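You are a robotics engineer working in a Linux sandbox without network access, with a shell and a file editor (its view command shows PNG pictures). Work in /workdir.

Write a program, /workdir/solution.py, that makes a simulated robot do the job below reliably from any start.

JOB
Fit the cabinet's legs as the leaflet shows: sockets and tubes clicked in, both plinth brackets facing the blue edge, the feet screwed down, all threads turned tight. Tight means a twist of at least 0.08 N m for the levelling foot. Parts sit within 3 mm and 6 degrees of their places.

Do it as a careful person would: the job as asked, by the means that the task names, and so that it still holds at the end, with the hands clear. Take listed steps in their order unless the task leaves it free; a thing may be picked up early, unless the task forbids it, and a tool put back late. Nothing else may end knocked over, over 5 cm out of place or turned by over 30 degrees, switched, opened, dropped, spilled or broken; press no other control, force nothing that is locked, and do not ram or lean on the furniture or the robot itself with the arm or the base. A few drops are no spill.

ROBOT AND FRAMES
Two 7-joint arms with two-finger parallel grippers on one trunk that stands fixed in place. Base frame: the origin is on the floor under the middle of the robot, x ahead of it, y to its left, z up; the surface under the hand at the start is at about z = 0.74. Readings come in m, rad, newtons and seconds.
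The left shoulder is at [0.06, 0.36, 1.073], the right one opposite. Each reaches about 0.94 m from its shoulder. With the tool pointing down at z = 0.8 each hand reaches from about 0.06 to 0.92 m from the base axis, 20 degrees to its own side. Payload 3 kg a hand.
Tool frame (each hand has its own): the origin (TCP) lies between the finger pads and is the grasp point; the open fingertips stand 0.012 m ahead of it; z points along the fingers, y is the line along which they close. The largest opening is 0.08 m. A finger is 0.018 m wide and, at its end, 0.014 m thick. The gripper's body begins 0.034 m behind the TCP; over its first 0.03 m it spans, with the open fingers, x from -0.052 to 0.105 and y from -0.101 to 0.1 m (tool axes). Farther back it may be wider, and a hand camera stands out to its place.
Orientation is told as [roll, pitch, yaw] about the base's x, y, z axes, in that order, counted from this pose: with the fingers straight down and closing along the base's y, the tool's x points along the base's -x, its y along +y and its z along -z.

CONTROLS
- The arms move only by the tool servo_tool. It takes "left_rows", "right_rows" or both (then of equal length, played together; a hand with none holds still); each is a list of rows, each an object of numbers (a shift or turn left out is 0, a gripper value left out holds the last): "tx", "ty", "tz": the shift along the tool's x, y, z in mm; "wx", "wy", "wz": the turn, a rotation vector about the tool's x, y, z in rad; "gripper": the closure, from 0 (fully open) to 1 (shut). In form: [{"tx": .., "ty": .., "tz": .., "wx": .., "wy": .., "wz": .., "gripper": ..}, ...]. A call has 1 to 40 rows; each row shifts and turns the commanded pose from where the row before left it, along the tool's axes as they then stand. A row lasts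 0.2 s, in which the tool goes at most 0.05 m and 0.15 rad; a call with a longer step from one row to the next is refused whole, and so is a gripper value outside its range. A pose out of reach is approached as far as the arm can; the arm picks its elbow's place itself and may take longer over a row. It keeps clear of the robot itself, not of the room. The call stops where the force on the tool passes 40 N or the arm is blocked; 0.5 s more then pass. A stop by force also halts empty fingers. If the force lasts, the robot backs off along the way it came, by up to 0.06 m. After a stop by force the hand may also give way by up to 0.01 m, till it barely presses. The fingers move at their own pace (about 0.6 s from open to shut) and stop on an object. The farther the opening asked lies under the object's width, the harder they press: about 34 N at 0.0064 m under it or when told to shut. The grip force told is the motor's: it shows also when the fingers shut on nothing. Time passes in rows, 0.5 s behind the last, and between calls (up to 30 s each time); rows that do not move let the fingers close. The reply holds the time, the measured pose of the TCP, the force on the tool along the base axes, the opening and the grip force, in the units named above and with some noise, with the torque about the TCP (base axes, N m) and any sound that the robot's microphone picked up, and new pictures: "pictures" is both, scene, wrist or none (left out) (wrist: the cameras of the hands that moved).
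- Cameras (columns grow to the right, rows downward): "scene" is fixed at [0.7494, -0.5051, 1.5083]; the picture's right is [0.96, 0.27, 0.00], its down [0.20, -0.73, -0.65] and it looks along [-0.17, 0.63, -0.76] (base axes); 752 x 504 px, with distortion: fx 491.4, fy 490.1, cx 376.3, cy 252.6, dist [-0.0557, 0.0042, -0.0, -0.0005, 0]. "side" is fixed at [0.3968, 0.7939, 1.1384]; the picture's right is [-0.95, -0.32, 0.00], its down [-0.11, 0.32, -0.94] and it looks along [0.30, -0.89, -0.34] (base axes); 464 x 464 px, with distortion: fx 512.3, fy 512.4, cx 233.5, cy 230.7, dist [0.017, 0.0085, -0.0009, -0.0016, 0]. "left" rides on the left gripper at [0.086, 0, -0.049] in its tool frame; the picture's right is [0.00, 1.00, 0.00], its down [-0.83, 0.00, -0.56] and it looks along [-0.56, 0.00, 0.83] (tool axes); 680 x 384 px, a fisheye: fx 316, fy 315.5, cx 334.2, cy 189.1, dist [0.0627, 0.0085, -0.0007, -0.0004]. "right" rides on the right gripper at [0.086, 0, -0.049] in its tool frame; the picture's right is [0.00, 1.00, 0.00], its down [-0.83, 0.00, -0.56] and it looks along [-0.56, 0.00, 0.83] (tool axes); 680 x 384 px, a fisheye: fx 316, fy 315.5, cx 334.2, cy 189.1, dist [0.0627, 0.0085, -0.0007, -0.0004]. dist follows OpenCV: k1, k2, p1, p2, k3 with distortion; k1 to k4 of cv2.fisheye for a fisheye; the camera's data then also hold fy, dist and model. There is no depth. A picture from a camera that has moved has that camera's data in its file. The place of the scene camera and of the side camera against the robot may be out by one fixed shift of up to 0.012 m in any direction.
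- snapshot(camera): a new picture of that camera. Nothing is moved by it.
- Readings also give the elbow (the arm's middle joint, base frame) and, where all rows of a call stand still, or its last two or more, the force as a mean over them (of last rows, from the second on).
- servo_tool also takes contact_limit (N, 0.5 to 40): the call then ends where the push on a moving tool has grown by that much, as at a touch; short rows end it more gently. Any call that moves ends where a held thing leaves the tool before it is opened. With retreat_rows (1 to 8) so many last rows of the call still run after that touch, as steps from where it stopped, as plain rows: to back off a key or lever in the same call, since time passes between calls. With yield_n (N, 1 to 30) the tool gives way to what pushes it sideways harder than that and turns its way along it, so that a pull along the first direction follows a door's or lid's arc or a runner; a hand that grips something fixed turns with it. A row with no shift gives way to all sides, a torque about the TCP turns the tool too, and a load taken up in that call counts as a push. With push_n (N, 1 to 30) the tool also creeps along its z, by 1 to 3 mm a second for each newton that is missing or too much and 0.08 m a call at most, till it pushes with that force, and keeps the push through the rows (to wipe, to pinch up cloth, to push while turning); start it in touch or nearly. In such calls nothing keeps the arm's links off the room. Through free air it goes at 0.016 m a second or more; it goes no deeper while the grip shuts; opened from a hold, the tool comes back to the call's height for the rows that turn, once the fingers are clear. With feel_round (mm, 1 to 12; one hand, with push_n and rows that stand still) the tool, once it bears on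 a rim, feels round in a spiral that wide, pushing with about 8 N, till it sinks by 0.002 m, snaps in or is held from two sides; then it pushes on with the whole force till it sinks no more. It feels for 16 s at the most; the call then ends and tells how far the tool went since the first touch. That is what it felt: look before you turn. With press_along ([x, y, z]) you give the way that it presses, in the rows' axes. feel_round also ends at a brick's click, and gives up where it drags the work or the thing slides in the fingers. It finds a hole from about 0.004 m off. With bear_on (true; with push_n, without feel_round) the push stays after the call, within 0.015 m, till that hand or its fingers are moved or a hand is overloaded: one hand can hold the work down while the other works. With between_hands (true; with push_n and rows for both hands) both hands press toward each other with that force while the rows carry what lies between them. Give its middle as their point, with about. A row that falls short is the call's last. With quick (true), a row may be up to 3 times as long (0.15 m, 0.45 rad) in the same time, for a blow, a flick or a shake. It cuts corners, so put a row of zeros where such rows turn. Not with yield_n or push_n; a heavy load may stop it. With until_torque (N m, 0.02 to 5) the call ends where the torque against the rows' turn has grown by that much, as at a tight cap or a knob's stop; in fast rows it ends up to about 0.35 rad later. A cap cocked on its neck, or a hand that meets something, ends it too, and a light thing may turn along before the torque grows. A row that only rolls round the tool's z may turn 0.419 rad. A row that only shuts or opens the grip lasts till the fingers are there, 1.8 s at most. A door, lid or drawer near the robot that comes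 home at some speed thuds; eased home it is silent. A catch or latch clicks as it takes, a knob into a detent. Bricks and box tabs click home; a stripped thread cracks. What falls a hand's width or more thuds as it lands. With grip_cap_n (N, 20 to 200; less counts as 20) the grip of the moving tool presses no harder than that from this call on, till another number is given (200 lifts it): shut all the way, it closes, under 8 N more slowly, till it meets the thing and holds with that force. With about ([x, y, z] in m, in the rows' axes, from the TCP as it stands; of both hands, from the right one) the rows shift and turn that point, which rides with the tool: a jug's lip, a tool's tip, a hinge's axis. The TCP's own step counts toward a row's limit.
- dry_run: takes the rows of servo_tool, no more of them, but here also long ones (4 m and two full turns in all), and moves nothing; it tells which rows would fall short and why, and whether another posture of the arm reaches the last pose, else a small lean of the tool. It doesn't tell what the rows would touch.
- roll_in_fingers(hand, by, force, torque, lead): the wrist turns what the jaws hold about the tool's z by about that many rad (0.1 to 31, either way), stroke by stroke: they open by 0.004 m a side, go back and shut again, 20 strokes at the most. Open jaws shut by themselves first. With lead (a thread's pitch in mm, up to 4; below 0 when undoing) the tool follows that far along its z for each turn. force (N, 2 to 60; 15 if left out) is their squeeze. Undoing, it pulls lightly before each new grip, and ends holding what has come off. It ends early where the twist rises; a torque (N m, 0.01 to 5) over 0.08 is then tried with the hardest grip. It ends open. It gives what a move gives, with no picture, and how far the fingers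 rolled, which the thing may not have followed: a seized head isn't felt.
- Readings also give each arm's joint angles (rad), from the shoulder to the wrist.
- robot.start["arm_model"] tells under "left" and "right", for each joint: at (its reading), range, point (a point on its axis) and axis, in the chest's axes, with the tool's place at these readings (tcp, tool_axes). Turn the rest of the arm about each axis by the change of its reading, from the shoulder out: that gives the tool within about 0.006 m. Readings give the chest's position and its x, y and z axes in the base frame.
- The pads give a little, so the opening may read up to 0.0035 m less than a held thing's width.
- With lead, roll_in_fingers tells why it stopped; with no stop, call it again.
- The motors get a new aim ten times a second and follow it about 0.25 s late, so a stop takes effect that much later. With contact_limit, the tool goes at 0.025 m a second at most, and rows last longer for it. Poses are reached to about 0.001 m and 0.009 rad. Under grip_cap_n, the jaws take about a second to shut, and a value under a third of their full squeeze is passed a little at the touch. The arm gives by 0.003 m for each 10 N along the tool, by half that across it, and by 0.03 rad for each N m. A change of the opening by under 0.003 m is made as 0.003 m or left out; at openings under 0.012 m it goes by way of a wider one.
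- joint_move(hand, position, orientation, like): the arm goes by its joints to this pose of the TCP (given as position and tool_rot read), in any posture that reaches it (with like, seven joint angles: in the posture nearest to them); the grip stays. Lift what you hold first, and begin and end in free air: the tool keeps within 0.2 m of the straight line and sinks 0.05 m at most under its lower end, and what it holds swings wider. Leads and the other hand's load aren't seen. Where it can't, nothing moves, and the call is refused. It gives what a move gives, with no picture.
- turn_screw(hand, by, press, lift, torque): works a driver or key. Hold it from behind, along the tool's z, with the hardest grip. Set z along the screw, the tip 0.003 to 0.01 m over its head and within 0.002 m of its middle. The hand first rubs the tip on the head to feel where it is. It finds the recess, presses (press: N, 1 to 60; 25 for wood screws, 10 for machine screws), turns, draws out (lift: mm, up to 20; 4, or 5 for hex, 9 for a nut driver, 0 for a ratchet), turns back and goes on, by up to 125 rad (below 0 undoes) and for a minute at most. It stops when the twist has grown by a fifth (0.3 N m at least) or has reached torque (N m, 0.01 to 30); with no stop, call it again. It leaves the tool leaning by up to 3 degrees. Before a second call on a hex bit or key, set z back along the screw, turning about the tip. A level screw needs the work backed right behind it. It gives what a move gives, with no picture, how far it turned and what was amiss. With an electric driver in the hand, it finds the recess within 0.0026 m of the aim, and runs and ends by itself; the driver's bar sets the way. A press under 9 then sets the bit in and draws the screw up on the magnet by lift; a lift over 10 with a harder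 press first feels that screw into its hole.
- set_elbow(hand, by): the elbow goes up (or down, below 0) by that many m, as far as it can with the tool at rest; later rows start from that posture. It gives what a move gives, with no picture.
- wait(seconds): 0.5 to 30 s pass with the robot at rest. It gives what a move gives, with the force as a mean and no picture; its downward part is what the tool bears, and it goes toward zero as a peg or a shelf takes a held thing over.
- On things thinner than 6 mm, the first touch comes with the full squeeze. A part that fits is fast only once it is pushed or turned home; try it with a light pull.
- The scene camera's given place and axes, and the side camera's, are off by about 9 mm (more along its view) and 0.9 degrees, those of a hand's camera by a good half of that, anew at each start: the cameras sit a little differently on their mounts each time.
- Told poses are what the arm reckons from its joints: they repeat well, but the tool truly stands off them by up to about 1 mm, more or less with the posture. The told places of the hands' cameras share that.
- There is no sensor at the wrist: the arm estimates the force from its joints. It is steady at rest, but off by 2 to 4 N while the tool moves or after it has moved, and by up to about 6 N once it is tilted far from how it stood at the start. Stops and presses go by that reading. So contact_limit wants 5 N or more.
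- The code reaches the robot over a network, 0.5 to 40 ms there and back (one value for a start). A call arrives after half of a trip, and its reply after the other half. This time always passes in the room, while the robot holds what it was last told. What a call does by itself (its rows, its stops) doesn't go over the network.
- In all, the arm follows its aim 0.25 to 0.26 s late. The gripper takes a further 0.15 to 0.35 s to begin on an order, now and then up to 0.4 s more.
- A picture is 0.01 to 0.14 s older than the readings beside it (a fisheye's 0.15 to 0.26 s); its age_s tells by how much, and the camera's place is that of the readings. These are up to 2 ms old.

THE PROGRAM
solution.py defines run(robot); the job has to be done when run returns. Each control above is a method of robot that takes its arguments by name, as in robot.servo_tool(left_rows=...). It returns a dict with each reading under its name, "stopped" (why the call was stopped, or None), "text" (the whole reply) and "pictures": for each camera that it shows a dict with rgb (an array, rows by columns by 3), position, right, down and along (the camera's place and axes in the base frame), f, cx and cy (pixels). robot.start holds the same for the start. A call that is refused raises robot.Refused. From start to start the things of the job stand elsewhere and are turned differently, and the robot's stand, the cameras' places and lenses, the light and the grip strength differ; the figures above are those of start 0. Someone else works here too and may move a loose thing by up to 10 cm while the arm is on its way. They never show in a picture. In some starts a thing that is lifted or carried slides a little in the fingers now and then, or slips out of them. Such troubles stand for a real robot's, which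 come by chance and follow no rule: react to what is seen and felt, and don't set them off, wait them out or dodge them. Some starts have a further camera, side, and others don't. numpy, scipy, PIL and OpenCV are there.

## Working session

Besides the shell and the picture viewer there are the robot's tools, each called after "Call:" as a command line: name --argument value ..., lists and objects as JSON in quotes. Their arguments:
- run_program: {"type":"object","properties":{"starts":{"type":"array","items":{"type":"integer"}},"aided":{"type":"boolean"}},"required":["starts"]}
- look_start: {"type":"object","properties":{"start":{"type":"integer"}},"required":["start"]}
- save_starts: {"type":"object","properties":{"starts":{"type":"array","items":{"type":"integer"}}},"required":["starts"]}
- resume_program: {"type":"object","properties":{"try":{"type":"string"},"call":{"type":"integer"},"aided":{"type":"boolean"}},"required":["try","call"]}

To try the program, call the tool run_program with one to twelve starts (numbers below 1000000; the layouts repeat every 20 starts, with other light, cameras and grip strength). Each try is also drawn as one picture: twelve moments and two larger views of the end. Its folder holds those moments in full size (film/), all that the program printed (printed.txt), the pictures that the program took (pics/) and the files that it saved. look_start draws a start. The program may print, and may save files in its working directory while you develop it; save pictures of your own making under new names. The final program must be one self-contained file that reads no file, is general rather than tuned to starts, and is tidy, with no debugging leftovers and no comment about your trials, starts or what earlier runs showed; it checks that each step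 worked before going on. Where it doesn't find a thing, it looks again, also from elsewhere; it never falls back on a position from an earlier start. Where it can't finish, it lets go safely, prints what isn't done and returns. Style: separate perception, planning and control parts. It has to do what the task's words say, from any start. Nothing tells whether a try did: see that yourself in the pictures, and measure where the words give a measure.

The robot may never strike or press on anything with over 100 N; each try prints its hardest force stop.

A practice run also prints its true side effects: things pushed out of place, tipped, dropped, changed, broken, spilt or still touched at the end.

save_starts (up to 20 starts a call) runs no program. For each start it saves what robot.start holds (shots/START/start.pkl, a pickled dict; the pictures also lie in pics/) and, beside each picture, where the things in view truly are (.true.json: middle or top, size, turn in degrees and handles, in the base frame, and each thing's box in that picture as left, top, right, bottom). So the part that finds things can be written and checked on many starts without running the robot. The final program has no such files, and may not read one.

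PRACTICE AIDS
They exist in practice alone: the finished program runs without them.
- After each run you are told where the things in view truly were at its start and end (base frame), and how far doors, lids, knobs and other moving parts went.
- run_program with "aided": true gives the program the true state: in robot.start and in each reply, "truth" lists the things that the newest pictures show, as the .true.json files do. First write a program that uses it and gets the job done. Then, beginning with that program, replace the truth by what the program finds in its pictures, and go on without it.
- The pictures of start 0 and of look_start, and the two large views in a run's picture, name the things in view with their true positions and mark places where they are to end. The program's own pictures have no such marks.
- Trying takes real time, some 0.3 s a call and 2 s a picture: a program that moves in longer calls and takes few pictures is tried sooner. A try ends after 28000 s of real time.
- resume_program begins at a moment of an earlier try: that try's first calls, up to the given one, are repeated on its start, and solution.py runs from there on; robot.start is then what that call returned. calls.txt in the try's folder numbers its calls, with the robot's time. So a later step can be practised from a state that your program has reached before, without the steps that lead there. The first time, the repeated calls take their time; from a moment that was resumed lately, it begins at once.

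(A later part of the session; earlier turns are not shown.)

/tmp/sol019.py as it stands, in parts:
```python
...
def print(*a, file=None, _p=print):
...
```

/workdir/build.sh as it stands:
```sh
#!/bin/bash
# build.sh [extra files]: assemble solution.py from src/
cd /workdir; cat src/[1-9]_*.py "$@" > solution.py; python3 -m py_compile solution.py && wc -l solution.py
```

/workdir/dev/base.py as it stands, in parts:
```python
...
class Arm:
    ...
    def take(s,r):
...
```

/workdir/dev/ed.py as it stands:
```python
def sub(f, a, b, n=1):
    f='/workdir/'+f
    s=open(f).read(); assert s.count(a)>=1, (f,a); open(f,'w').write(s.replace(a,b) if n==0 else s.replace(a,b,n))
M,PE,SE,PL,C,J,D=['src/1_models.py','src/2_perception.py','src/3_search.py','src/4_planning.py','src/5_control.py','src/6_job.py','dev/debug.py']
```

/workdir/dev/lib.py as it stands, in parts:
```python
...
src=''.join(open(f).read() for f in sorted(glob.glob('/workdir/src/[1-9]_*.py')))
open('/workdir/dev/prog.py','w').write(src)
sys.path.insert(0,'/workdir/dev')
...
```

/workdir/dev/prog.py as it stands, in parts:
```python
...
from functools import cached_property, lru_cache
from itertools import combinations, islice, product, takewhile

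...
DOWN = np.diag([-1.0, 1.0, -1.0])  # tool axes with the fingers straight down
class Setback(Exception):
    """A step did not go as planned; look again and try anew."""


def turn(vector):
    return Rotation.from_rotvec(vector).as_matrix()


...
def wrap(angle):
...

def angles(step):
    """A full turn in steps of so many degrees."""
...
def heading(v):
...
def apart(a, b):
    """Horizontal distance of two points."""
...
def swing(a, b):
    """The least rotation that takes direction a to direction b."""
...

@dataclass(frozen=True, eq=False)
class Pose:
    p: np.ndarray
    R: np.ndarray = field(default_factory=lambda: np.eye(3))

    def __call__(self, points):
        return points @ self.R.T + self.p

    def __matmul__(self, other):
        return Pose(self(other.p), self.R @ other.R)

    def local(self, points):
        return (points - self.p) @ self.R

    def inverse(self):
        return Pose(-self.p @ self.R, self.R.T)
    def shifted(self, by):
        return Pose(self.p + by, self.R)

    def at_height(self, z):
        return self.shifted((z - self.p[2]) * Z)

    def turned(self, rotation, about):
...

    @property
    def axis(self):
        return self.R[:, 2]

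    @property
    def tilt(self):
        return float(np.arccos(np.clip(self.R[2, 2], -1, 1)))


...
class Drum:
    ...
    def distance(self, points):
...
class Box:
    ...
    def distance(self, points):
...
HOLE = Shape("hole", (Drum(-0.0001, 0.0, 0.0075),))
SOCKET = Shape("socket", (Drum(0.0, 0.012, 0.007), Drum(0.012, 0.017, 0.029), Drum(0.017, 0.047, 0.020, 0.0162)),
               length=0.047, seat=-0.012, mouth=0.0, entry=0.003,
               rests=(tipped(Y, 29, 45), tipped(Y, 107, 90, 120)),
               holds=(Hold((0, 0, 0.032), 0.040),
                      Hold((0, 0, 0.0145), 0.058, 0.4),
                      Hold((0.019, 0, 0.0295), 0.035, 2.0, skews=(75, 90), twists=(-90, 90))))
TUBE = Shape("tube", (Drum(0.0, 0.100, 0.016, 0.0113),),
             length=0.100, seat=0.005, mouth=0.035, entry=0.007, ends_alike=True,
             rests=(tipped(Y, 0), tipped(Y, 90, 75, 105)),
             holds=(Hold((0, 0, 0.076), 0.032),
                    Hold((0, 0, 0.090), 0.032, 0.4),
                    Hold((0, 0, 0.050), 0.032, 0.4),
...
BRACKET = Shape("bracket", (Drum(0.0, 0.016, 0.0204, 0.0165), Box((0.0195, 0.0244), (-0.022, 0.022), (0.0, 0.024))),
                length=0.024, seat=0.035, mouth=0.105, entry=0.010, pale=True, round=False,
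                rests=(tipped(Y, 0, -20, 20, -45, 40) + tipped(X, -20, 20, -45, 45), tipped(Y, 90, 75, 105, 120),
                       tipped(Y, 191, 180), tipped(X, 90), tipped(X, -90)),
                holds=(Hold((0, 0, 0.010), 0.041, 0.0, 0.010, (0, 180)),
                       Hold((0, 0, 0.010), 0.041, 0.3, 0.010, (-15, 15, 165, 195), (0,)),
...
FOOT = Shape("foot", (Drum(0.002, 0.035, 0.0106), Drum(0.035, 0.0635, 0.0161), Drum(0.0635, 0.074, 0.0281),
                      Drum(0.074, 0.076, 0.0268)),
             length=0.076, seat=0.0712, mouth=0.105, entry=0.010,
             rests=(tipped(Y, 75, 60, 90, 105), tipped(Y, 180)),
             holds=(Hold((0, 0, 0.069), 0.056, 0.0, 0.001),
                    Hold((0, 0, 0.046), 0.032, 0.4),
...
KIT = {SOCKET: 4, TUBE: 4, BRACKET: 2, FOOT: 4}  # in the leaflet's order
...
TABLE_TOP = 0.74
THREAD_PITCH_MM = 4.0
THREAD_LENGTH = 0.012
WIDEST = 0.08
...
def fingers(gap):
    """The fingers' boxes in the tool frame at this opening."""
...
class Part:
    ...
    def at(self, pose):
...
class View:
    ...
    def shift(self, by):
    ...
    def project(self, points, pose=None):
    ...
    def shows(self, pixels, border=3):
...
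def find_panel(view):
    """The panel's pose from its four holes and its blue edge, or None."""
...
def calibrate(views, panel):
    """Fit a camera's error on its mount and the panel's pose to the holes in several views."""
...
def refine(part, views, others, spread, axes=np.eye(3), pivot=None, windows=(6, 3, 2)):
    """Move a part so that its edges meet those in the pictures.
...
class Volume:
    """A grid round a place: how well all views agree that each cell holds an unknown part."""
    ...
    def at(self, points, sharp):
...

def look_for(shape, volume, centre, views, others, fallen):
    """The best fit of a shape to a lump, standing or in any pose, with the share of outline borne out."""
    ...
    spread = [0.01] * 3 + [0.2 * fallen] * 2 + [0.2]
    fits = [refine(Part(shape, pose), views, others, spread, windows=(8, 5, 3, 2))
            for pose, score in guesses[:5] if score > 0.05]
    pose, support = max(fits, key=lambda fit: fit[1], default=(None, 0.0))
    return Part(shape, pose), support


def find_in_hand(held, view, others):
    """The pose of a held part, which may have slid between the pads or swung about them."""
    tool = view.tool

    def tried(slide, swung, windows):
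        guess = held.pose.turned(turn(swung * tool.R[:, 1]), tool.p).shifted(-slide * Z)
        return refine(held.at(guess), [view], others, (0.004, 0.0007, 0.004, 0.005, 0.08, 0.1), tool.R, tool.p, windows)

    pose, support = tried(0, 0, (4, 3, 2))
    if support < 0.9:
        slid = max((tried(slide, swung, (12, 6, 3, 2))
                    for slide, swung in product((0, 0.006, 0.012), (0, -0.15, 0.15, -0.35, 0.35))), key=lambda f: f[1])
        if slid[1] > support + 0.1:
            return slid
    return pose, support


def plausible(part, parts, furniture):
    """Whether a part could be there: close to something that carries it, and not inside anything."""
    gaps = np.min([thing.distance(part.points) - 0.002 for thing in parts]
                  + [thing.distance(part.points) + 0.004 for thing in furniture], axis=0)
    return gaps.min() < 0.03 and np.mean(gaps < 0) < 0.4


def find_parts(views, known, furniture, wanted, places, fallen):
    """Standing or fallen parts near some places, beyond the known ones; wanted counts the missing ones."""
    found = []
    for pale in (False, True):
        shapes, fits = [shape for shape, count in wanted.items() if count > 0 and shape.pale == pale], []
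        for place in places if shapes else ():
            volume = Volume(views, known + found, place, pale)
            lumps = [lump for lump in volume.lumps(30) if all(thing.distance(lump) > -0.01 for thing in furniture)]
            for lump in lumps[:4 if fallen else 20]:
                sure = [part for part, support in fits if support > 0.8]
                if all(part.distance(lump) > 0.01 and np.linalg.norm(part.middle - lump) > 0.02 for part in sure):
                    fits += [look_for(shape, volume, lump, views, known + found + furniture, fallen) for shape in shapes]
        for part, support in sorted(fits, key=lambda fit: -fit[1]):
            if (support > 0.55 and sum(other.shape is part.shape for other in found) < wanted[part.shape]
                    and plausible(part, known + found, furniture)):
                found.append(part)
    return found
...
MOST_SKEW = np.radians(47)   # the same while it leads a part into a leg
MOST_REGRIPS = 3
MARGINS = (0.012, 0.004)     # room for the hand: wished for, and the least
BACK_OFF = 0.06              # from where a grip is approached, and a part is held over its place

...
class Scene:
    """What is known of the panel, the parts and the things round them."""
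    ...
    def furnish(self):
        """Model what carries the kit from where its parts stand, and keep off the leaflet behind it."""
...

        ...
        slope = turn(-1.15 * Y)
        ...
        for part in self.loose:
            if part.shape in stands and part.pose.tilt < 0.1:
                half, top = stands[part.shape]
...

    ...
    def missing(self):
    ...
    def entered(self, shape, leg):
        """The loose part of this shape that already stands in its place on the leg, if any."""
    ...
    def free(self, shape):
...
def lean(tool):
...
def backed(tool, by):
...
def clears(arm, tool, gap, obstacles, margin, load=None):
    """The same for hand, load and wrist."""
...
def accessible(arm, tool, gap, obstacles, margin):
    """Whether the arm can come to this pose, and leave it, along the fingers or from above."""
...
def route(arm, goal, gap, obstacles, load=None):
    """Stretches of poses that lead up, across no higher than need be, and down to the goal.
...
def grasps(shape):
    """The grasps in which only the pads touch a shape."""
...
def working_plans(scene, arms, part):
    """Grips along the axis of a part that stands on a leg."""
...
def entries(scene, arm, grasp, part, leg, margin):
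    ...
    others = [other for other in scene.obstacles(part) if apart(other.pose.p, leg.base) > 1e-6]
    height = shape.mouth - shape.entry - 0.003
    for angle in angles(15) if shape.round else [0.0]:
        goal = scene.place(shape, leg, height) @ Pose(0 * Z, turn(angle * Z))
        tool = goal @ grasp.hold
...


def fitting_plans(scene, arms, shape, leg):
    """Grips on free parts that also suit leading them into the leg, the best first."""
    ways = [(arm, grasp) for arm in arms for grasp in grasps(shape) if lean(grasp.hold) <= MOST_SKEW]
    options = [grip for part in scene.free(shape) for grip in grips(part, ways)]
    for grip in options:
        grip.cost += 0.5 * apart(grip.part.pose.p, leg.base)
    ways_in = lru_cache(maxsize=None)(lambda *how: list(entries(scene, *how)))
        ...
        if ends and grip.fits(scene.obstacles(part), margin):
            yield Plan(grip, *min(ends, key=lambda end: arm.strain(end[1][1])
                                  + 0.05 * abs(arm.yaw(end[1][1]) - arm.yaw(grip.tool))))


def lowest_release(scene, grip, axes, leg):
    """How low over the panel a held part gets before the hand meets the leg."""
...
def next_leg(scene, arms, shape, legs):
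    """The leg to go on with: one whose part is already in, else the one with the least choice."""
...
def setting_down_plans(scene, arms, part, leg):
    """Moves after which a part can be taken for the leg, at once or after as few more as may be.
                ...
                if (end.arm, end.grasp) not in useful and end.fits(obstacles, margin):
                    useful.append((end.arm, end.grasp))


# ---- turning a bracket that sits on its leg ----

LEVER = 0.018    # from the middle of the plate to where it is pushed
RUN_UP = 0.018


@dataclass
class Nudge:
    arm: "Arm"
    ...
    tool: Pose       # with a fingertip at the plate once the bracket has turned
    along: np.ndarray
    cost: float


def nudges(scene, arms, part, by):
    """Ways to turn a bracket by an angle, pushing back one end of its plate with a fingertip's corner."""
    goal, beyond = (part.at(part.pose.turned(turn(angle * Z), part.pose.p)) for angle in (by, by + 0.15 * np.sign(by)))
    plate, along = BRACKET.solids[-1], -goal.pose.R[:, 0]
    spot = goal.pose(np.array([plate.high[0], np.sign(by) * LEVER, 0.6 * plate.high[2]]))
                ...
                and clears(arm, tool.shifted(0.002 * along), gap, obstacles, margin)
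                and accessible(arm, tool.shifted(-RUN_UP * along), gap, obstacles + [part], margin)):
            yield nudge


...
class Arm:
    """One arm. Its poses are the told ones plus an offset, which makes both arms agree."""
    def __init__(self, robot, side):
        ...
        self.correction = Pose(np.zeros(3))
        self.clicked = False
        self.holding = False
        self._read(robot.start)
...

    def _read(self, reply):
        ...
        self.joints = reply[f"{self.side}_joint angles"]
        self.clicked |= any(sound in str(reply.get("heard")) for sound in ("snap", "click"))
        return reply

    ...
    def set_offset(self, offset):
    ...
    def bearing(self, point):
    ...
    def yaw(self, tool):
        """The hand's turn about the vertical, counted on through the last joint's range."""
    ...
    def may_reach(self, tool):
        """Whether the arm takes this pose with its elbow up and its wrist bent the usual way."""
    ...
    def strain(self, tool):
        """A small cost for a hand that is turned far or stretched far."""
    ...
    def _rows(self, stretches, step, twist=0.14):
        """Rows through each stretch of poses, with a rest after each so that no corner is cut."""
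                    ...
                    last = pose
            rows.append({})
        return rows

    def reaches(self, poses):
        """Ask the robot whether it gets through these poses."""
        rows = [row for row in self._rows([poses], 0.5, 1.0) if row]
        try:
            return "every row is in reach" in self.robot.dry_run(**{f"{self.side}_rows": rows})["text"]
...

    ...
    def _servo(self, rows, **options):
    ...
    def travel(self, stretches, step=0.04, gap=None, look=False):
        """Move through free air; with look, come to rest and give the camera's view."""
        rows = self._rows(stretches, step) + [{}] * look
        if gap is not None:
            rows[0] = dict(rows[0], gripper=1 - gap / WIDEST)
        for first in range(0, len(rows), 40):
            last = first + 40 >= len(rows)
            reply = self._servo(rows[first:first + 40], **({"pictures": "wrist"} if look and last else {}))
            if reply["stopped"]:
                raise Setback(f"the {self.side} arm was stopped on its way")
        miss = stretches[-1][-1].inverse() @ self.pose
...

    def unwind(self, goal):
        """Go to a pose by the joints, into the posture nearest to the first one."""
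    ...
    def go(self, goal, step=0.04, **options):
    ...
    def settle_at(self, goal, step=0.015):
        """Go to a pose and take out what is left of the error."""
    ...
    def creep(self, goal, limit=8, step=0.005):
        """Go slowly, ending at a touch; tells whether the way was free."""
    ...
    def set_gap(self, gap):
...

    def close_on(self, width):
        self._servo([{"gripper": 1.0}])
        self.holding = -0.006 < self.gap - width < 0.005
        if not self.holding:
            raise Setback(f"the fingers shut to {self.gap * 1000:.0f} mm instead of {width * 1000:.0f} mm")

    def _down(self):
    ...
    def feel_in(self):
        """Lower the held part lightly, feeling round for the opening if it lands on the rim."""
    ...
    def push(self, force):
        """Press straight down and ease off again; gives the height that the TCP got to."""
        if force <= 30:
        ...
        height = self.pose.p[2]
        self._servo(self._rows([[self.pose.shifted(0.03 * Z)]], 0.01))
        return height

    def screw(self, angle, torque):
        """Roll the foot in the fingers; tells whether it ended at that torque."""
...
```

```bash
cd /workdir && grep -B6 -A3 -E "(screw<screw_down|feel_in<lead_in|creep<push) .* snap" runs/01[4-9]*/log.txt | cut -c1-220
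```

```text
runs/014_start6/log.txt- 442.8 l creep<approach         p=[789.6 307.1 777.8] r=[-0.2  0.  -0.4] F=[-2.3 -1.2  2.8] g=63.3 q=[ 0.6 -0.6  0.9  0.4]   
runs/014_start6/log.txt- 444.4 l close_on<pick          p=[789.9 306.9 777.8] r=[ 0.2  0.2 -0.3] F=[-2.8 -2.3  1.3] g=39.5 q=[ 0.6 -0.6  0.9  0.4]   
runs/014_start6/log.txt- 448.7 l move<carry             p=[576.1 -50.8 961.6] r=[ 0.1  0.4 -0.2] F=[-1.4 -1.7  0. ] g=39.2 q=[ 0.8 -0.5  1.   1. ]   PIC
runs/014_start6/log.txt-     sight_hold bracket d=[ 1.6 -0.3  0.1] rot=[-0.1 -3.4  7. ] sup=0.61 true-fit [-2.9  0.6  0.5] tilt 2 yaw -82.0
runs/014_start6/log.txt-     sight_leg tube d=[-0.2  0.4  0. ] rot=[0. 0. 0.] sup=0.98 [574.9 -50.6 780.1]
runs/014_start6/log.txt- 450.3 l settle_at<lead_in      p=[575.1 -49.6 904.8] r=[ 0.   3.4 -6.7] F=[ 0.1 -0.9 -0.1] g=39.2 q=[ 0.8 -0.5  1.   0.9]   
runs/014_start6/log.txt: 455.8 l feel_in<lead_in        p=[574.6 -50.1 847.3] r=[-0.1  3.  -6.7] F=[ 0.5 -2.4  1.8] g=39.2 q=[ 0.7 -0.6  0.9  0.9] snap stopped in row 3 (left hand): it sank and bears again, or is held fr
runs/014_start6/log.txt- 457.1 l set_gap<let_go         p=[574.6 -50.1 847.3] r=[-0.1  3.  -6.7] F=[-0.3 -2.6  1.4] g=63.0 q=[ 0.7 -0.6  0.9  0.9]   
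runs/014_start6/log.txt- 458.6 l let_go<lead_in         p=[577.6 -50.8 906.4] r=[-0.1  3.  -6.7] F=[-2.4  0.2 -0.3] g=63.0 q=[ 0.8 -0.5  1.   0.9]   PIC
runs/014_start6/log.txt-     sight_entered bracket d=[-2.6  1.2  4.7] rot=[-0. -0. -1.] sup=0.56 true-fit [-0.3 -0.6 -3.8] tilt 0 yaw -89.0
--
runs/014_start7/log.txt-  plan working_plans 0.2s ('left', array([754.7, 150.5, 858.6]), 'tilt 0 lean 0 skew 0 w 56')
runs/014_start7/log.txt- 528.6 l move<approach          p=[755.3 150.1 989.2] r=[ -0.2   0.3 -43.2] F=[0.6 0.5 0.2] g=78.3 q=[ 0.8 -0.5  1.2 -0.2]   PIC
runs/014_start7/log.txt-     sight_part foot d=[ 0.4 -0.1  0. ] rot=[-0.   0.  -2.8] sup=0.78 true-fit [-0.  -0.4  0.4] tilt 0 yaw -80.0
runs/014_start7/log.txt- 529.8 l settle_at<approach     p=[754.2 150.6 973.4] r=[ -0.1  -0.2 -46. ] F=[ 1.5 -0.9  0.8] g=78.3 q=[ 0.8 -0.6  1.2 -0.2]   
runs/014_start7/log.txt- 530.7 l settle_at<approach     p=[755.6 150.5 973.7] r=[  0.2  -0.1 -46.4] F=[ 0.7 -0.2 -0.6] g=78.3 q=[ 0.8 -0.6  1.2 -0.2]   
runs/014_start7/log.txt- 533.5 l creep<approach         p=[755.2 149.7 928.6] r=[  0.1   0.2 -46. ] F=[ 1.4 -0.9 -0.4] g=78.3 q=[ 0.7 -0.6  1.1 -0.2]   
runs/014_start7/log.txt: 608.2 l screw<screw_down       p=[754.8 150.1 918.1] r=[  -0.1    0.6 -166. ] F=[2.4 2.1 0.1] g=69.3 q=[ 0.6 -0.5  1.1 -2.4] snap the twist at the wrist rose to the torque asked for 
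runs/014_start7/log.txt- 620.7 l screw<screw_down       p=[754.9 150.1 917.9] r=[   0.     0.8 -171.7] F=[ 1.  -0.7  0.3] g=70.2 q=[ 0.6 -0.5  1.1 -2.5]  the twist at the wrist rose to the torque asked for 
runs/014_start7/log.txt- 621.6 l set_gap<screw_down     p=[754.9 150.1 917.9] r=[   0.     0.8 -171.7] F=[ 0.9 -0.4  0.6] g=80.0 q=[ 0.6 -0.5  1.1 -2.5]   
runs/014_start7/log.txt- 623.2 l screw_down<fit         p=[753.5 149.7 978.1] r=[   0.     0.8 -171.7] F=[ 1.2 -0.3 -1.1] g=80.0 q=[ 0.6 -0.4  1.2 -2.5]   PIC
--
runs/019_start21/log.txt- 220.7 l settle_at<click_in     p=[578.  150.8 832.8] r=[ 0.1  0.2 -6.1] F=[-0.9 -1.9  0.6] g=25.0 q=[ 0.6 -0.5  0.6  0.6]   
runs/019_start21/log.txt- 221.6 l settle_at<click_in     p=[577.4 150.3 832.8] r=[ 0.1  0.2 -5.6] F=[-1.2 -0.2 -1. ] g=25.0 q=[ 0.6 -0.5  0.6  0.6]   
runs/019_start21/log.txt- 224.2 l push<click_in          p=[579.3 150.2 824.5] r=[ 0.2  1.7 -6. ] F=[-1.2  0.1 29. ] g=25.3 q=[ 0.6 -0.5  0.6  0.6]   
runs/019_start21/log.txt- 225.6 l push<click_in          p=[576.4 151.4 841.7] r=[ 0.1  2.  -6. ] F=[ 0.3  0.8 -1.1] g=25.0 q=[ 0.6 -0.5  0.7  0.6]   
runs/019_start21/log.txt- 226.5 l settle_at<click_in     p=[578.  149.3 833.3] r=[ 0.1  0.2 -5.5] F=[-0.6  0.3 -0.5] g=25.0 q=[ 0.6 -0.5  0.6  0.6]   
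runs/019_start21/log.txt- 227.4 l settle_at<click_in     p=[577.4 150.2 833.4] r=[-0.3 -0.2 -6. ] F=[-0.3  0.5 -1.8] g=25.0 q=[ 0.6 -0.5  0.6  0.6]   
runs/019_start21/log.txt: 229.1 l creep<push             p=[579.1 150.  823.9] r=[ 0.1 -0.1 -5.9] F=[-1.3 -1.1  2.3] g=25.0 q=[ 0.6 -0.5  0.6  0.7] snap stopped in row 6 (left hand): the force on the tool passed its limi
runs/019_start21/log.txt- 230.4 l push<click_in          p=[579.  150.  853.4] r=[ 0.1 -0.3 -5.9] F=[-0.6  1.1 -1.1] g=25.0 q=[ 0.6 -0.5  0.6  0.6]   
runs/019_start21/log.txt-== fit socket leg 2 True calls 108 t 230.4
runs/019_start21/log.txt- 233.5 l park<make_way          p=[ 439.3  479.7 1074.2] r=[-0.4  0.1 -0.1] F=[-0.2  0.8 -0.9] g=79.8 q=[ 0.4  0.2  1.1 -0.5]   
```

```bash
cd /workdir && cat > /tmp/e1.py <<'EOF'
import sys; sys.path.insert(0,'/workdir/dev')
from ed import *
# ---- models
sub(M,'''    """A step did not go as planned; look again and try anew."""
''','''    """A step did not go as planned; look again and try anew."""


class Impasse(Setback):
    """A setback that is not worth many more tries."""
''')
sub(M,"from itertools import combinations, islice, product, takewhile","from itertools import combinations, islice, product, takewhile")
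sub(M,'''    @property
    def points(self):
        return self.pose(self.shape.skin)
''','''    @property
    def points(self):
        return self.pose(self.shape.skin)

    @property
    def upright(self):
        return self.pose.tilt < 0.01
''')
# ---- control
sub(C,"        self.clicked = False\n","        self.clicks = 0  # of parts going home, less those of parts popping out\n")
sub(C,'''        self.clicked |= any(sound in str(reply.get("heard")) for sound in ("snap", "click"))
''','''        heard = str(reply.get("heard"))
        self.clicks += heard.count("snap") + heard.count("click") - heard.count("pop")
''')
sub(C,'''            rows.append({})
        return rows
''','''            if rows and rows[-1]:
                rows.append({})
        return rows or [{}]
''')
sub(C,'''        rows = [row for row in self._rows([poses], 0.5, 1.0) if row]
''','''        rows = self._rows([poses], 0.5, 1.0)
''')
sub(C,'''        """Move through free air; with look, come to rest and give the camera's view."""
        rows = self._rows(stretches, step) + [{}] * look
        if gap is not None:
            rows[0] = dict(rows[0], gripper=1 - gap / WIDEST)
''','''        """Move through free air; with look, come to rest and give the camera's view.

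        The fingers go to the gap once the first of several stretches has taken them clear.
        """
        rows = self._rows(stretches, step) + [{}] * look
        if gap is not None:
            clear = len(self._rows(stretches[:-1][:1], step)) - 1
            rows[clear] = dict(rows[clear], gripper=1 - gap / WIDEST)
''')
sub(C,'''    def close_on(self, width):
        self._servo([{"gripper": 1.0}])
        self.holding = -0.006 < self.gap - width < 0.005
        if not self.holding:
            raise Setback(f"the fingers shut to {self.gap * 1000:.0f} mm instead of {width * 1000:.0f} mm")
''','''    def close_on(self, grasp):
        self._servo([{"gripper": 1.0}])
        self.check_hold(grasp)

    def check_hold(self, grasp):
        self.holding = max(grasp.least - 0.007, 0.0015) < self.gap < grasp.width + 0.005
        if not self.holding:
            raise Setback(f"the fingers stand {self.gap * 1000:.0f} mm apart instead of {grasp.least * 1000:.0f} mm")
''')
sub(C,'''        """Press straight down and ease off again; gives the height that the TCP got to."""''','''        """Press straight down; gives the height that the TCP got to.

        It eases off slowly, since a sudden release lets the part spring out again.
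        """''')
sub(C,'''        self._servo(self._rows([[self.pose.shifted(0.03 * Z)]], 0.01))
''','''        self._servo(self._rows([[self.pose.shifted(0.026 * Z)]], 0.001))
''')
# ---- planning
sub(PL,'''@dataclass
class Plan:
    grip: Grip
    goal: Pose = None    # of the part
    stops: tuple = ()    # poses that the tool has to reach after the grip
''','''@dataclass
class Plan:
    grip: Grip
    goal: Pose = None    # of the part
    stops: tuple = ()    # poses that the tool has to reach after the grip
    enters: bool = False  # whether the goal is in a leg

    @property
    def arm(self):
        return self.grip.arm

    @property
    def poses(self):
        return [backed(self.grip.tool, BACK_OFF), self.grip.tool, *self.stops]
''')
sub(PL,'''    height = shape.mouth - shape.entry - 0.003
    for angle in angles(15) if shape.round else [0.0]:
''','''    height, fitted = shape.mouth - shape.entry - 0.003, part.at(scene.place(shape, leg)).points
    if any(other.distance(fitted).min() < 0.002 for other in scene.loose if other is not part):
        return
    for angle in angles(15) if shape.round else [0.0]:
''')
sub(PL,'''def fitting_plans(scene, arms, shape, leg):
    """Grips on free parts that also suit leading them into the leg, the best first."""
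    ways = [(arm, grasp) for arm in arms for grasp in grasps(shape) if lean(grasp.hold) <= MOST_SKEW]
    options = [grip for part in scene.free(shape) for grip in grips(part, ways)]
    for grip in options:
''','''def fitting_plans(scene, arms, parts, leg):
    """Grips on some parts that also suit leading them into the leg, the best first."""
    options = [grip for part in parts
               for grip in grips(part, product(arms, (g for g in grasps(part.shape) if lean(g.hold) <= MOST_SKEW)))]
    for grip in options:
''')
sub(PL,'''            yield Plan(grip, *min(ends, key=lambda end: arm.strain(end[1][1])
                                  + 0.05 * abs(arm.yaw(end[1][1]) - arm.yaw(grip.tool))))
''','''            goal, stops = min(ends, key=lambda end: arm.strain(end[1][1])
                              + 0.05 * abs(arm.yaw(end[1][1]) - arm.yaw(grip.tool)))
            yield Plan(grip, goal, stops, enters=True)
''')
sub(PL,'''                    useful.append((end.arm, end.grasp))
''','''                    useful.append((end.arm, end.grasp))


def bringing_plans(scene, arms, shape, leg):
    """Moves toward getting a part into the leg. Fallen parts come first, as they may lie in the way."""
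    for upright in (False, True):
        parts = [part for part in scene.free(shape) if part.upright == upright]
        yield from islice(fitting_plans(scene, arms, parts, leg), MOST_PLANS)
        for part in parts:
            yield from islice(setting_down_plans(scene, arms, part, leg), MOST_PLANS)
''')
sub(PL,"MOST_REGRIPS = 3\n","MOST_REGRIPS = 3\nMOST_PLANS = 12              # of one kind to put to the robot\n")
sub(PL,'''    along: np.ndarray
    cost: float
''','''    along: np.ndarray
    cost: float

    @property
    def poses(self):
        start = self.tool.shifted(-RUN_UP * self.along)
        return [backed(start, BACK_OFF), start, self.tool]
''')
sub(PL,"accessible(arm, tool.shifted(-RUN_UP * along), gap, obstacles + [part], margin)","accessible(arm, nudge.poses[1], gap, obstacles + [part], margin)")
sub(PL,"if part.shape in stands and part.pose.tilt < 0.1:","if part.shape in stands and part.upright:")
# ---- search
s=open('/workdir/'+SE).read()
s=s[:s.index('def find_in_hand')]+'''def find_in_hand(held, view, others):
    """The pose of a held part, which may have slid between the pads or swung about them."""
    tool = view.tool
    axes = swing(tool.axis, np.copysign(1, held.pose.axis @ tool.axis) * held.pose.axis) @ tool.R

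    def tried(slide, swung, play, windows):
        guess = held.pose.turned(turn(swung * tool.R[:, 1]), tool.p).shifted(-slide * Z)
        return refine(held.at(guess), [view], others, (0.004, 0.0007, 0.004, 0.005, play, 0.1), axes, tool.p, windows)

    steady = tried(0, 0, 0.005, (4, 3, 2))
    if steady[1] > 0.92:
        return steady
    slid = best_fit(tried(slide, swung, 0.08, (12, 6, 3, 2))
                    for slide, swung in product((0, 0.006, 0.012), (0, -0.15, 0.15, -0.35, 0.35)))
    return slid if slid[1] > steady[1] + 0.08 else steady


def find_on_leg(part, seat, views, others):
    """The pose of a part that stands on a leg, anywhere between its seat and the leg's mouth."""
    shape, axes = part.shape, swing(part.pose.axis, Z) @ part.pose.R

    def tried(rise, yaw):
        guess = part.at(Pose(seat + rise * Z, turn(yaw * Z) @ axes))
        return refine(guess, views, others, (0.002, 0.002, 0.004, 0, 0, 0.1), windows=(10, 5, 3, 2))

    fit = best_fit(tried(rise, 0) for rise in np.arange(0, shape.mouth - shape.seat, 0.006))
    return fit if shape.round or fit[1] > 0.8 else best_fit([fit] + [tried(0, yaw) for yaw in angles(20)])


def plausible(part, parts, furniture):
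    """Whether a part could be there: close to something that carries it, and not inside anything."""
    gaps = {thing: thing.distance(part.points) + (0.004 if thing in furniture else -0.002)
            for thing in parts + furniture}
    carried = any(gap.min() < 0.03 for thing, gap in gaps.items() if thing.shape.name != "leaflet")
    return carried and np.mean(np.min(list(gaps.values()), axis=0) < 0) < 0.4


def find_parts(views, known, furniture, wanted, places, fallen):
    """Parts near some places beyond the known ones, standing or also fallen; wanted counts the missing ones."""
    found = []

    def accepted(fits, least):
        parts = []
        for part, support in sorted(fits, key=lambda fit: -fit[1]):
            if (support > least and sum(other.shape is part.shape for other in parts) < wanted[part.shape]
                    and plausible(part, known + found + parts, furniture)):
                parts.append(part)
        return parts

    for pale in (False, True):
        shapes, fits = [shape for shape, count in wanted.items() if count > 0 and shape.pale == pale], []
        others = known + found + furniture
        for place in places if shapes else ():
            volume = Volume(views, known + found, place, pale)
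            lumps = [lump for lump in volume.lumps(30) if all(thing.distance(lump) > -0.01 for thing in furniture)]
            for rank, lump in enumerate(lumps[:20]):
                sure = accepted(fits, 0.8)
                if len(sure) == sum(wanted[shape] for shape in shapes):
                    break
                if any(part.distance(lump) < 0.01 or np.linalg.norm(part.middle - lump) < 0.02 for part in sure):
                    continue
                standing = [look_for(shape, volume, lump, views, others, False) for shape in shapes]
                fits += standing
                if fallen and (0 if rank < 4 else 0.55) <= best_fit(standing)[1] < 0.92:
                    lying = [look_for(shape, volume, lump, views, others, True) for shape in shapes]
                    fits += [(part, support - 0.05) for part, support in lying]
        found += accepted(fits, 0.52)
    return found
'''
open('/workdir/'+SE,'w').write(s)
sub(SE,'''def look_for(shape''','''def best_fit(fits):
    return max(fits, key=lambda fit: fit[1], default=(None, 0.0))


def look_for(shape''')
sub(SE,'''    fits = [refine(Part(shape, pose), views, others, spread, windows=(8, 5, 3, 2))
            for pose, score in guesses[:5] if score > 0.05]
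    pose, support = max(fits, key=lambda fit: fit[1], default=(None, 0.0))
''','''    pose, support = best_fit(refine(Part(shape, pose), views, others, spread, windows=(8, 5, 3, 2))
                             for pose, score in guesses[:5] if score > 0.05)
''')
EOF
python3 /tmp/e1.py
cat > src/6_job.py <<'EOF'


# ======================================================================================
# The job
# ======================================================================================

PATIENCE = 20                                                     # moves for one part on one leg
ROUND_VIEWS = ((0.0, 0.1), (0.0, 0.8), (1.2, 0.6), (-1.2, 0.6))   # (turn, slant) of the line of sight
BRACKET_VIEWS = ((0.0, 0.6), (0.7, 0.6), (-0.7, 0.6))
SURE = 0.45                                                       # share of an outline that confirms a part
SQUARE = np.radians(3.5)                                          # how far a bracket may be turned


class Job:
    def __init__(self, robot):
        self.arms = [Arm(robot, "left"), Arm(robot, "right")]
        self.scene = None
        self.working = self.arms[0]
        self.upset = False     # whether a setback has still to be recovered from
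        self.clicks_due = 0
        self.doubts = []

    # ---- getting about ----

    def obstacles(self):
        return self.scene.obstacles() if self.scene else []

    def park(self, arm):
        rest = Pose(arm.shoulder + (0.38, 0.12 * np.sign(arm.shoulder[1]), 0.0), DOWN)
        if np.linalg.norm(arm.pose.p - rest.p) < 0.02:
            return
        self.working = arm
        try:
            arm.travel(route(arm, rest, WIDEST, self.obstacles()), gap=WIDEST)
        except Setback:
            if arm.pose.p[2] < rest.p[2] - 0.07:
                raise
            arm.unwind(rest)

    def make_way(self, arm):
        for other in self.arms:
            if other is not arm:
                self.park(other)
        self.working = arm

    def choose(self, plans, purpose):
        """The first of the plans whose poses the robot says that it reaches."""
        for plan in islice(plans, 4 * MOST_PLANS):
            self.make_way(plan.arm)
            if plan.arm.reaches(plan.poses):
                return plan
        raise Impasse(f"no way to {purpose}")

    def move(self, arm, goal, gap=WIDEST, load=None, look=True):
        """Take the hand to a pose, with the other arm out of the way."""
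        self.make_way(arm)
        way = route(arm, goal, max(gap, arm.gap), self.obstacles(), load)
        return arm.travel(way, gap=None if load else gap, look=look)

    # ---- looking ----

    def look_round(self, point, sights=ROUND_VIEWS, distance=0.32, arm=None):
        """Views of a point from those of the given directions that an arm can take."""
        arm = arm or min(self.arms, key=lambda a: apart(a.shoulder, point) - 0.1 * (a is self.working))
        self.make_way(arm)
        views = []
        for swerve, slant in sights:
            about = turn((0.5 * arm.bearing(point) + swerve) * Z)
            axes = about @ turn((0.47 - slant) * Y) @ DOWN
            eye = point + distance * about @ (-np.sin(slant), 0, np.cos(slant))
            tool = Pose(eye - axes @ arm.camera.p, axes)
            if arm.may_reach(tool) and clears(arm, tool, WIDEST, self.obstacles(), 0.025) and arm.reaches([tool]):
                views.append(self.move(arm, tool))
        return views

    def locate_panel(self):
        for arm in self.arms:
            panel = find_panel(arm.first_view)
            if panel:
                return panel
        for x, y, arm in product((0.62, 0.45, 0.75), (0.05, 0.25, 0.45), self.arms):
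            point = np.array([x, y * np.sign(arm.shoulder[1]), TABLE_TOP])
            for view in self.look_round(point, ((0.0, 0.4),), 0.42, arm):
                panel = find_panel(view)
                if panel:
                    return panel
        raise Impasse("the panel was not found")

    def survey(self):
        """Find the panel, calibrate both hand cameras on its holes, and find the parts."""
        panel, views, sides = self.locate_panel(), [], []
        for arm in self.arms:
            side = np.sign(arm.shoulder[1]) * Y
            own = self.look_round(panel.p + 0.05 * side, ROUND_VIEWS + ((0.0, 0.45),), 0.36, arm)
            own += self.look_round(panel.p + 0.25 * side, ROUND_VIEWS, 0.34, arm)
            arm.correction, seen = calibrate(own, panel)
            if self.scene is None:
                panel, self.scene = seen, Scene(seen)
            arm.set_offset(panel.p - seen.p)
            for view in own:
                view.shift(arm.offset)
            views += own
            sides.append(panel.p + 0.25 * side)
        self.search(views, sides, fallen=False)
        self.scene.furnish()
        if any(self.scene.missing().values()):
            self.take_stock(panel.p)
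            self.scene.furnish()

    def search(self, views, places, fallen):
        scene = self.scene
        scene.loose += find_parts(views, scene.parts(), scene.furniture, scene.missing(), places, fallen)

    def take_stock(self, place):
        """Look round a place, then farther afield, until all loose parts are accounted for."""
        scene, views = self.scene, []
        farther = [scene.panel.p + (x, y, 0) for x, y in product((0, 0.15, -0.15), (0, -0.25, 0.25, -0.45, 0.45))]
        stations = [np.r_[place[:2], scene.panel.p[2]]]
        stations += sorted((s for s in farther if apart(s, place) > 0.1), key=lambda s: apart(s, place))
        for station in stations:
            views = views[-8:] + self.look_round(station)
            self.recheck(views, station)
            self.search(views, [station], fallen=True)
            if not any(scene.missing().values()):
                return

    def recheck(self, views, station):
        """Forget the loose parts near a station that are no longer where they were."""
        for part in [p for p in self.scene.loose if apart(p.middle, station) < 0.2]:
            showing = [view for view in views if view.shows(view.project(part.middle), 25)]
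            if len(showing) >= 2:
                spread = [0.003] * 3 + [0.05 * (not part.upright)] * 2 + [0.05]
                part.pose, support = refine(part, showing, self.scene.obstacles(part), spread)
                if support < SURE:
                    self.scene.loose.remove(part)

    def sight_part(self, part, view):
        """Correct a loose part's pose from a close view."""
        fallen = not part.upright
        spread = (0.004, 0.004, 0.0005 * fallen, 0.02 * fallen, 0.02 * fallen, 0.1)
        pose, support = refine(part, [view], self.scene.obstacles(part), spread, windows=(10, 5, 3, 2))
        if support < SURE:
            raise Setback(f"the {part.shape.name} is not where it was")
        part.pose = pose

    def sight_leg(self, leg, view, held):
        """Correct a leg's place if a close view shows its hole or what stands in it."""
        stack = [part for part in self.scene.stack(leg) if part.shape.round]
        mark = stack[-1] if stack else Part(HOLE, Pose(leg.base))
        pose, support = refine(mark, [view], self.scene.parts(mark) + [held], (0.004, 0.004, 0, 0, 0, 0),
                               windows=(10, 5, 3, 2))
        if support > SURE:
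            leg.base = leg.base + pose.p - mark.pose.p

    def sight_hold(self, grip, view):
        """Correct the hold if the view shows that the part has slid in the fingers."""
        tool = view.tool
        held = grip.part.at(tool @ grip.hold.inverse())
        pose, support = find_in_hand(held, view, self.obstacles())
        slid = np.linalg.norm(pose(held.shape.skin) - held.points, axis=1).max()
        if support > SURE and (slid > 0.002 or not held.shape.round):
            grip.hold = pose.inverse() @ tool
        return grip.part.at(tool @ grip.hold.inverse())

    def sight_entered(self, part, leg, views):
        """Find how a part stands on its leg; gives its height over its seat."""
        seat = self.scene.place(part.shape, leg).p
        others = [other for other in self.scene.obstacles(part) if other.shape is not part.shape
                  or apart(other.pose.p, seat) > 0.005]
        pose, support = find_on_leg(part, seat, views, others)
        if support < SURE:
            raise Setback(f"the {part.shape.name} is not seen on {leg.name}")
        part.pose = pose
        return pose.p[2] - seat[2]

    # ---- handling ----

    def approach(self, grip):
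        """Bring the open fingers round the part, after a last close look at it."""
        arm, part = grip.arm, grip.part
        part.pose = grip.guise
        self.sight_part(part, self.move(arm, backed(grip.tool, BACK_OFF), grip.grasp.opening))
        grip.guise = part.pose
        arm.settle_at(backed(grip.tool, BACK_OFF - 0.015))
        if not arm.creep(grip.tool):
            raise Setback(f"the fingers met something on their way to the {part.shape.name}")

    def pick(self, grip):
        self.approach(grip)
        grip.arm.close_on(grip.grasp)
        grip.hold = grip.part.pose.inverse() @ grip.arm.pose
        self.scene.loose.remove(grip.part)

    def carry(self, grip, goal):
        """Take the held part to a pose and give the view from there."""
        view = self.move(grip.arm, goal @ grip.hold, grip.grasp.width, grip.part.at(grip.hold.inverse()))
        grip.arm.check_hold(grip.grasp)
        return view

    def let_go(self, grip, look):
        arm = grip.arm
        grip.part.pose = arm.pose @ grip.hold.inverse()
        arm.set_gap(grip.grasp.opening)
        return arm.go(backed(arm.pose, BACK_OFF), 0.02, look=look)

    def set_down(self, grip, goal):
        self.sight_hold(grip, self.carry(grip, goal.shifted(0.04 * Z)))
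        grip.arm.creep((goal @ grip.hold).shifted(-0.003 * Z), 6)
        self.let_go(grip, look=False)
        self.take_stock(goal.p)

    def lead_in(self, grip, axes, leg):
        """Lead the held part into its place on the leg, far enough for it to stay there."""
        arm, shape = grip.arm, grip.part.shape
        for _ in range(4):
            view = self.carry(grip, Pose(leg.base + (shape.mouth + BACK_OFF) * Z, axes))
            held = self.sight_hold(grip, view)
            if shape.round:
                axes = swing(held.pose.axis, Z) @ held.pose.R
            self.sight_leg(leg, view, held)
            over = Pose(leg.base + (shape.mouth + 0.004) * Z, axes) @ grip.hold
            arm.settle_at(over)
            if shape.round or not arm.creep(over.shifted(-(shape.entry + 0.007) * Z), 5, 0.0015):
                arm.feel_in()
            if (arm.pose @ grip.hold.inverse()).p[2] < leg.base[2] + shape.mouth - shape.entry:
                if not shape.round:
                    self.run_down(grip, axes, leg)
                self.scene.loose.append(grip.part)
                self.sight_entered(grip.part, leg, [self.let_go(grip, look=True)])
                return
            arm.go(arm.pose.shifted(0.02 * Z), 0.005)
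        raise Setback(f"the {shape.name} did not go in")

    def run_down(self, grip, axes, leg):
        """Take the held bracket down the tube as far as the hand gets, and turn it to face the right way."""
        arm = grip.arm
        low = leg.base[2] + lowest_release(self.scene, grip, axes, leg)
        arm.creep(arm.pose.shifted((low - (arm.pose @ grip.hold.inverse()).p[2]) * Z))
        held = self.sight_hold(grip, arm.go(arm.pose, look=True))
        error = wrap(heading(held.pose.R[:, 0]) - heading(axes[:, 0]))
        if abs(error) > np.radians(1):
            arm.creep(arm.pose.turned(turn(-error * Z), held.pose.p), 12)

    def bring(self, shape, leg):
        """Put a part into the leg, or where that can't be done at once, make one easier to take."""
        scene = self.scene
        try:
            plan = self.choose(bringing_plans(scene, self.arms, shape, leg), f"take a {shape.name}")
        except Impasse:
            scene.loose = [part for part in scene.loose if part not in scene.free(shape)]
            raise
        grip = plan.grip
        self.pick(grip)
        try:
            if plan.enters:
                self.lead_in(grip, plan.goal.R, leg)
            else:
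                self.set_down(grip, plan.goal)
        except Setback as setback:
            if not grip.arm.holding:
                raise
            print(f"The {shape.name} goes back: {setback}")
            self.set_down(grip, grip.guise)

    # ---- making fast ----

    @property
    def clicks_owed(self):
        return self.clicks_due - sum(arm.clicks for arm in self.arms)

    def click_in(self, part, leg):
        """Press on the part's rim with the fingertips until it sits and no click is owed."""
        shape, rim = part.shape, part.shape.solids[-1]
        grip = self.choose(working_plans(self.scene, self.arms, part), f"press the {shape.name}").grip
        arm, gap = grip.arm, rim.radius + rim.bore - 0.011
        home = Pose(self.scene.place(shape, leg).p + (shape.length + 0.012) * Z, grip.tool.R)
        proud = part.pose.p[2] - leg.base[2] - shape.seat
        self.move(arm, home.shifted((proud + 0.02) * Z), gap, look=False)
        for force in (30, 40, 30, 40):
            arm.settle_at(home.shifted((proud + 0.004) * Z))
            if arm.push(force) - home.p[2] < 0.004 and self.clicks_owed <= 0:
                return
        view = arm.go(home.shifted((proud + 0.05) * Z), 0.015, gap=grip.grasp.opening, look=True)
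        if self.sight_entered(part, leg, [view]) > 0.003:
            raise Impasse(f"the {shape.name} does not go home")

    def square(self, part, leg):
        """See that the bracket lies on the collar with its plate to the blue edge; else nudge it there."""
        depths, side = {-1: -0.001, 1: -0.001}, 0
        for _ in range(8):
            proud = self.sight_entered(part, leg, self.look_round(part.middle, BRACKET_VIEWS, 0.25))
            error = wrap(heading(self.scene.panel.R[:, 0]) - heading(part.pose.R[:, 0]))
            if abs(error) < SQUARE and proud < 0.003:
                return
            if side:
                depths[side] += np.clip(side * wrap(aim - heading(part.pose.R[:, 0])) * LEVER, -0.002, 0.002)
            side = 1 if error > 0 else -1
            by = side * (min(abs(error), 0.44) if abs(error) >= SQUARE else 0.2)
            aim = heading(part.pose.R[:, 0]) + by
            self.nudge(self.choose(nudges(self.scene, self.arms, part, by), "turn the bracket"), depths[side])
        raise Impasse("the bracket does not lie square")

    def nudge(self, plan, depth):
        arm, (outside, start, end) = plan.arm, plan.poses
        self.move(arm, outside, plan.gap, look=False)
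        if not arm.creep(start):
            raise Setback("the fingers met something on their way to the bracket")
        arm.settle_at(start)
        arm.creep(end.shifted(depth * plan.along), 8, 0.002)
        arm.travel([[start], [outside]], 0.01)

    def screw_down(self, part, leg):
        """Turn the foot until the thread is tight, and try the twist once more."""
        grip = self.choose(working_plans(self.scene, self.arms, part), "turn the foot").grip
        arm, proud = grip.arm, part.pose.p[2] - leg.base[2] - FOOT.seat
        self.approach(grip)
        if not leg.threaded and proud < THREAD_LENGTH / 2:
            # It has slid past the start of the thread: set it on anew.
            arm.close_on(grip.grasp)
            arm.creep(arm.pose.shifted((THREAD_LENGTH + 0.004 - proud) * Z))
            arm.feel_in()
        leg.threaded = True
        turns = 2 * np.pi * THREAD_LENGTH * 1000 / THREAD_PITCH_MM
        leg.threaded = (arm.screw(turns + 12, 0.15) or arm.screw(turns, 0.15)) and arm.screw(1, 0.3)
        arm.set_gap(WIDEST)
        proud = self.sight_entered(part, leg, [arm.go(backed(arm.pose, BACK_OFF), 0.02, look=True)])
        if not leg.threaded or abs(proud) > 0.003:
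            raise Impasse("the foot is not down and tight")

    # ---- the steps ----

    def release(self, arm):
        """Open the fingers, with what they hold set down first, and draw them back."""
        if arm.holding:
            arm.creep(arm.pose.at_height(TABLE_TOP + 0.015), 6)
        arm.set_gap(min(WIDEST, max(arm.gap, 0.03) + 0.015))
        arm.creep(backed(arm.pose, 0.04), 15)

    def persist(self, what, step):
        """Repeat a step, taking stock after each setback, until it tells that it is done or patience runs out."""
        patience = PATIENCE
        while patience > 0:
            patience -= 1
            try:
                if self.upset:
                    place = self.working.pose.p
                    self.release(self.working)
                    self.take_stock(place)
                    self.upset = False
                if step():
                    return True
            except Setback as setback:
                print(f"{what}: {setback}")
                self.upset = True
                patience -= 6 * isinstance(setback, Impasse)
        return False

    def advance(self, shape, leg):
        """The next move for one part on one leg; tells whether that part is done."""
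        part = self.scene.entered(shape, leg)
        if part is None:
            self.bring(shape, leg)
            return False
        {SOCKET: self.click_in, TUBE: self.click_in, BRACKET: self.square, FOOT: self.screw_down}[shape](part, leg)
        self.scene.loose.remove(part)
        leg.fitted.append(shape)
        return True

    def secure(self):
        """Press the legs together again, the nearest first, while a click is owed."""
        for leg in sorted(self.scene.legs, key=lambda leg: apart(leg.base, self.working.pose.p)):
            stack = [part for part in self.scene.stack(leg) if part.shape.round]
            if stack and self.clicks_owed > 0:
                self.click_in(stack[-1], leg)
        return True

    def fit(self, shape, leg):
        what = f"{shape.name} on {leg.name}"
        self.clicks_due += (shape in (SOCKET, TUBE)) - self.clicks_owed
        if self.persist(what, lambda: self.advance(shape, leg)):
            self.persist(what, self.secure)
            if self.clicks_owed > 0:
                self.doubts.append(f"a click at the {what}")

    def inspect(self, leg):
        """See once more to a leg's bracket, which turns freely, and to what may have popped out meanwhile."""
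        self.square(Part(BRACKET, self.scene.place(BRACKET, leg)), leg)
        return self.secure()

    def assemble(self):
        self.survey()
        for shape, _ in product(KIT, range(2)):
            legs = [leg for leg in self.scene.legs if leg.needs[len(leg.fitted):][:1] == [shape]]
            while legs:
                leg = next_leg(self.scene, self.arms, shape, legs)
                legs.remove(leg)
                self.fit(shape, leg)
        self.clicks_due -= self.clicks_owed
        for leg in self.scene.legs:
            if BRACKET in leg.fitted and not self.persist(f"bracket on {leg.name}", lambda: self.inspect(leg)):
                self.doubts.append(f"squaring the bracket on {leg.name}")

    def leave(self):
        """Put down what is still held, take both hands clear and say what is left undone."""
        for arm in sorted(self.arms, key=lambda arm: arm is not self.working):
            try:
                if self.upset and arm is self.working:
                    self.release(arm)
                self.park(arm)
            except Setback as setback:
                print(f"The {arm.side} hand could not be taken clear: {setback}")
        undone = ["all of it"] if self.scene is None else self.doubts + [
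            f"{shape.name} on {leg.name}" for leg in self.scene.legs for shape in leg.needs[len(leg.fitted):]]
        print("Not done: " + ", ".join(undone) if undone else "All four legs are fitted.")


def run(robot):
    job = Job(robot)
    try:
        job.assemble()
    except Setback as setback:
        print(f"Stopped: {setback}")
    job.leave()
EOF
./build.sh; cp /tmp/sol019.py solution.py; python3 -m pyflakes src/../dev/prog.py 2>&1 | head -3
```

```text
1806 solution.py
python3.13: No module named pyflakes
```

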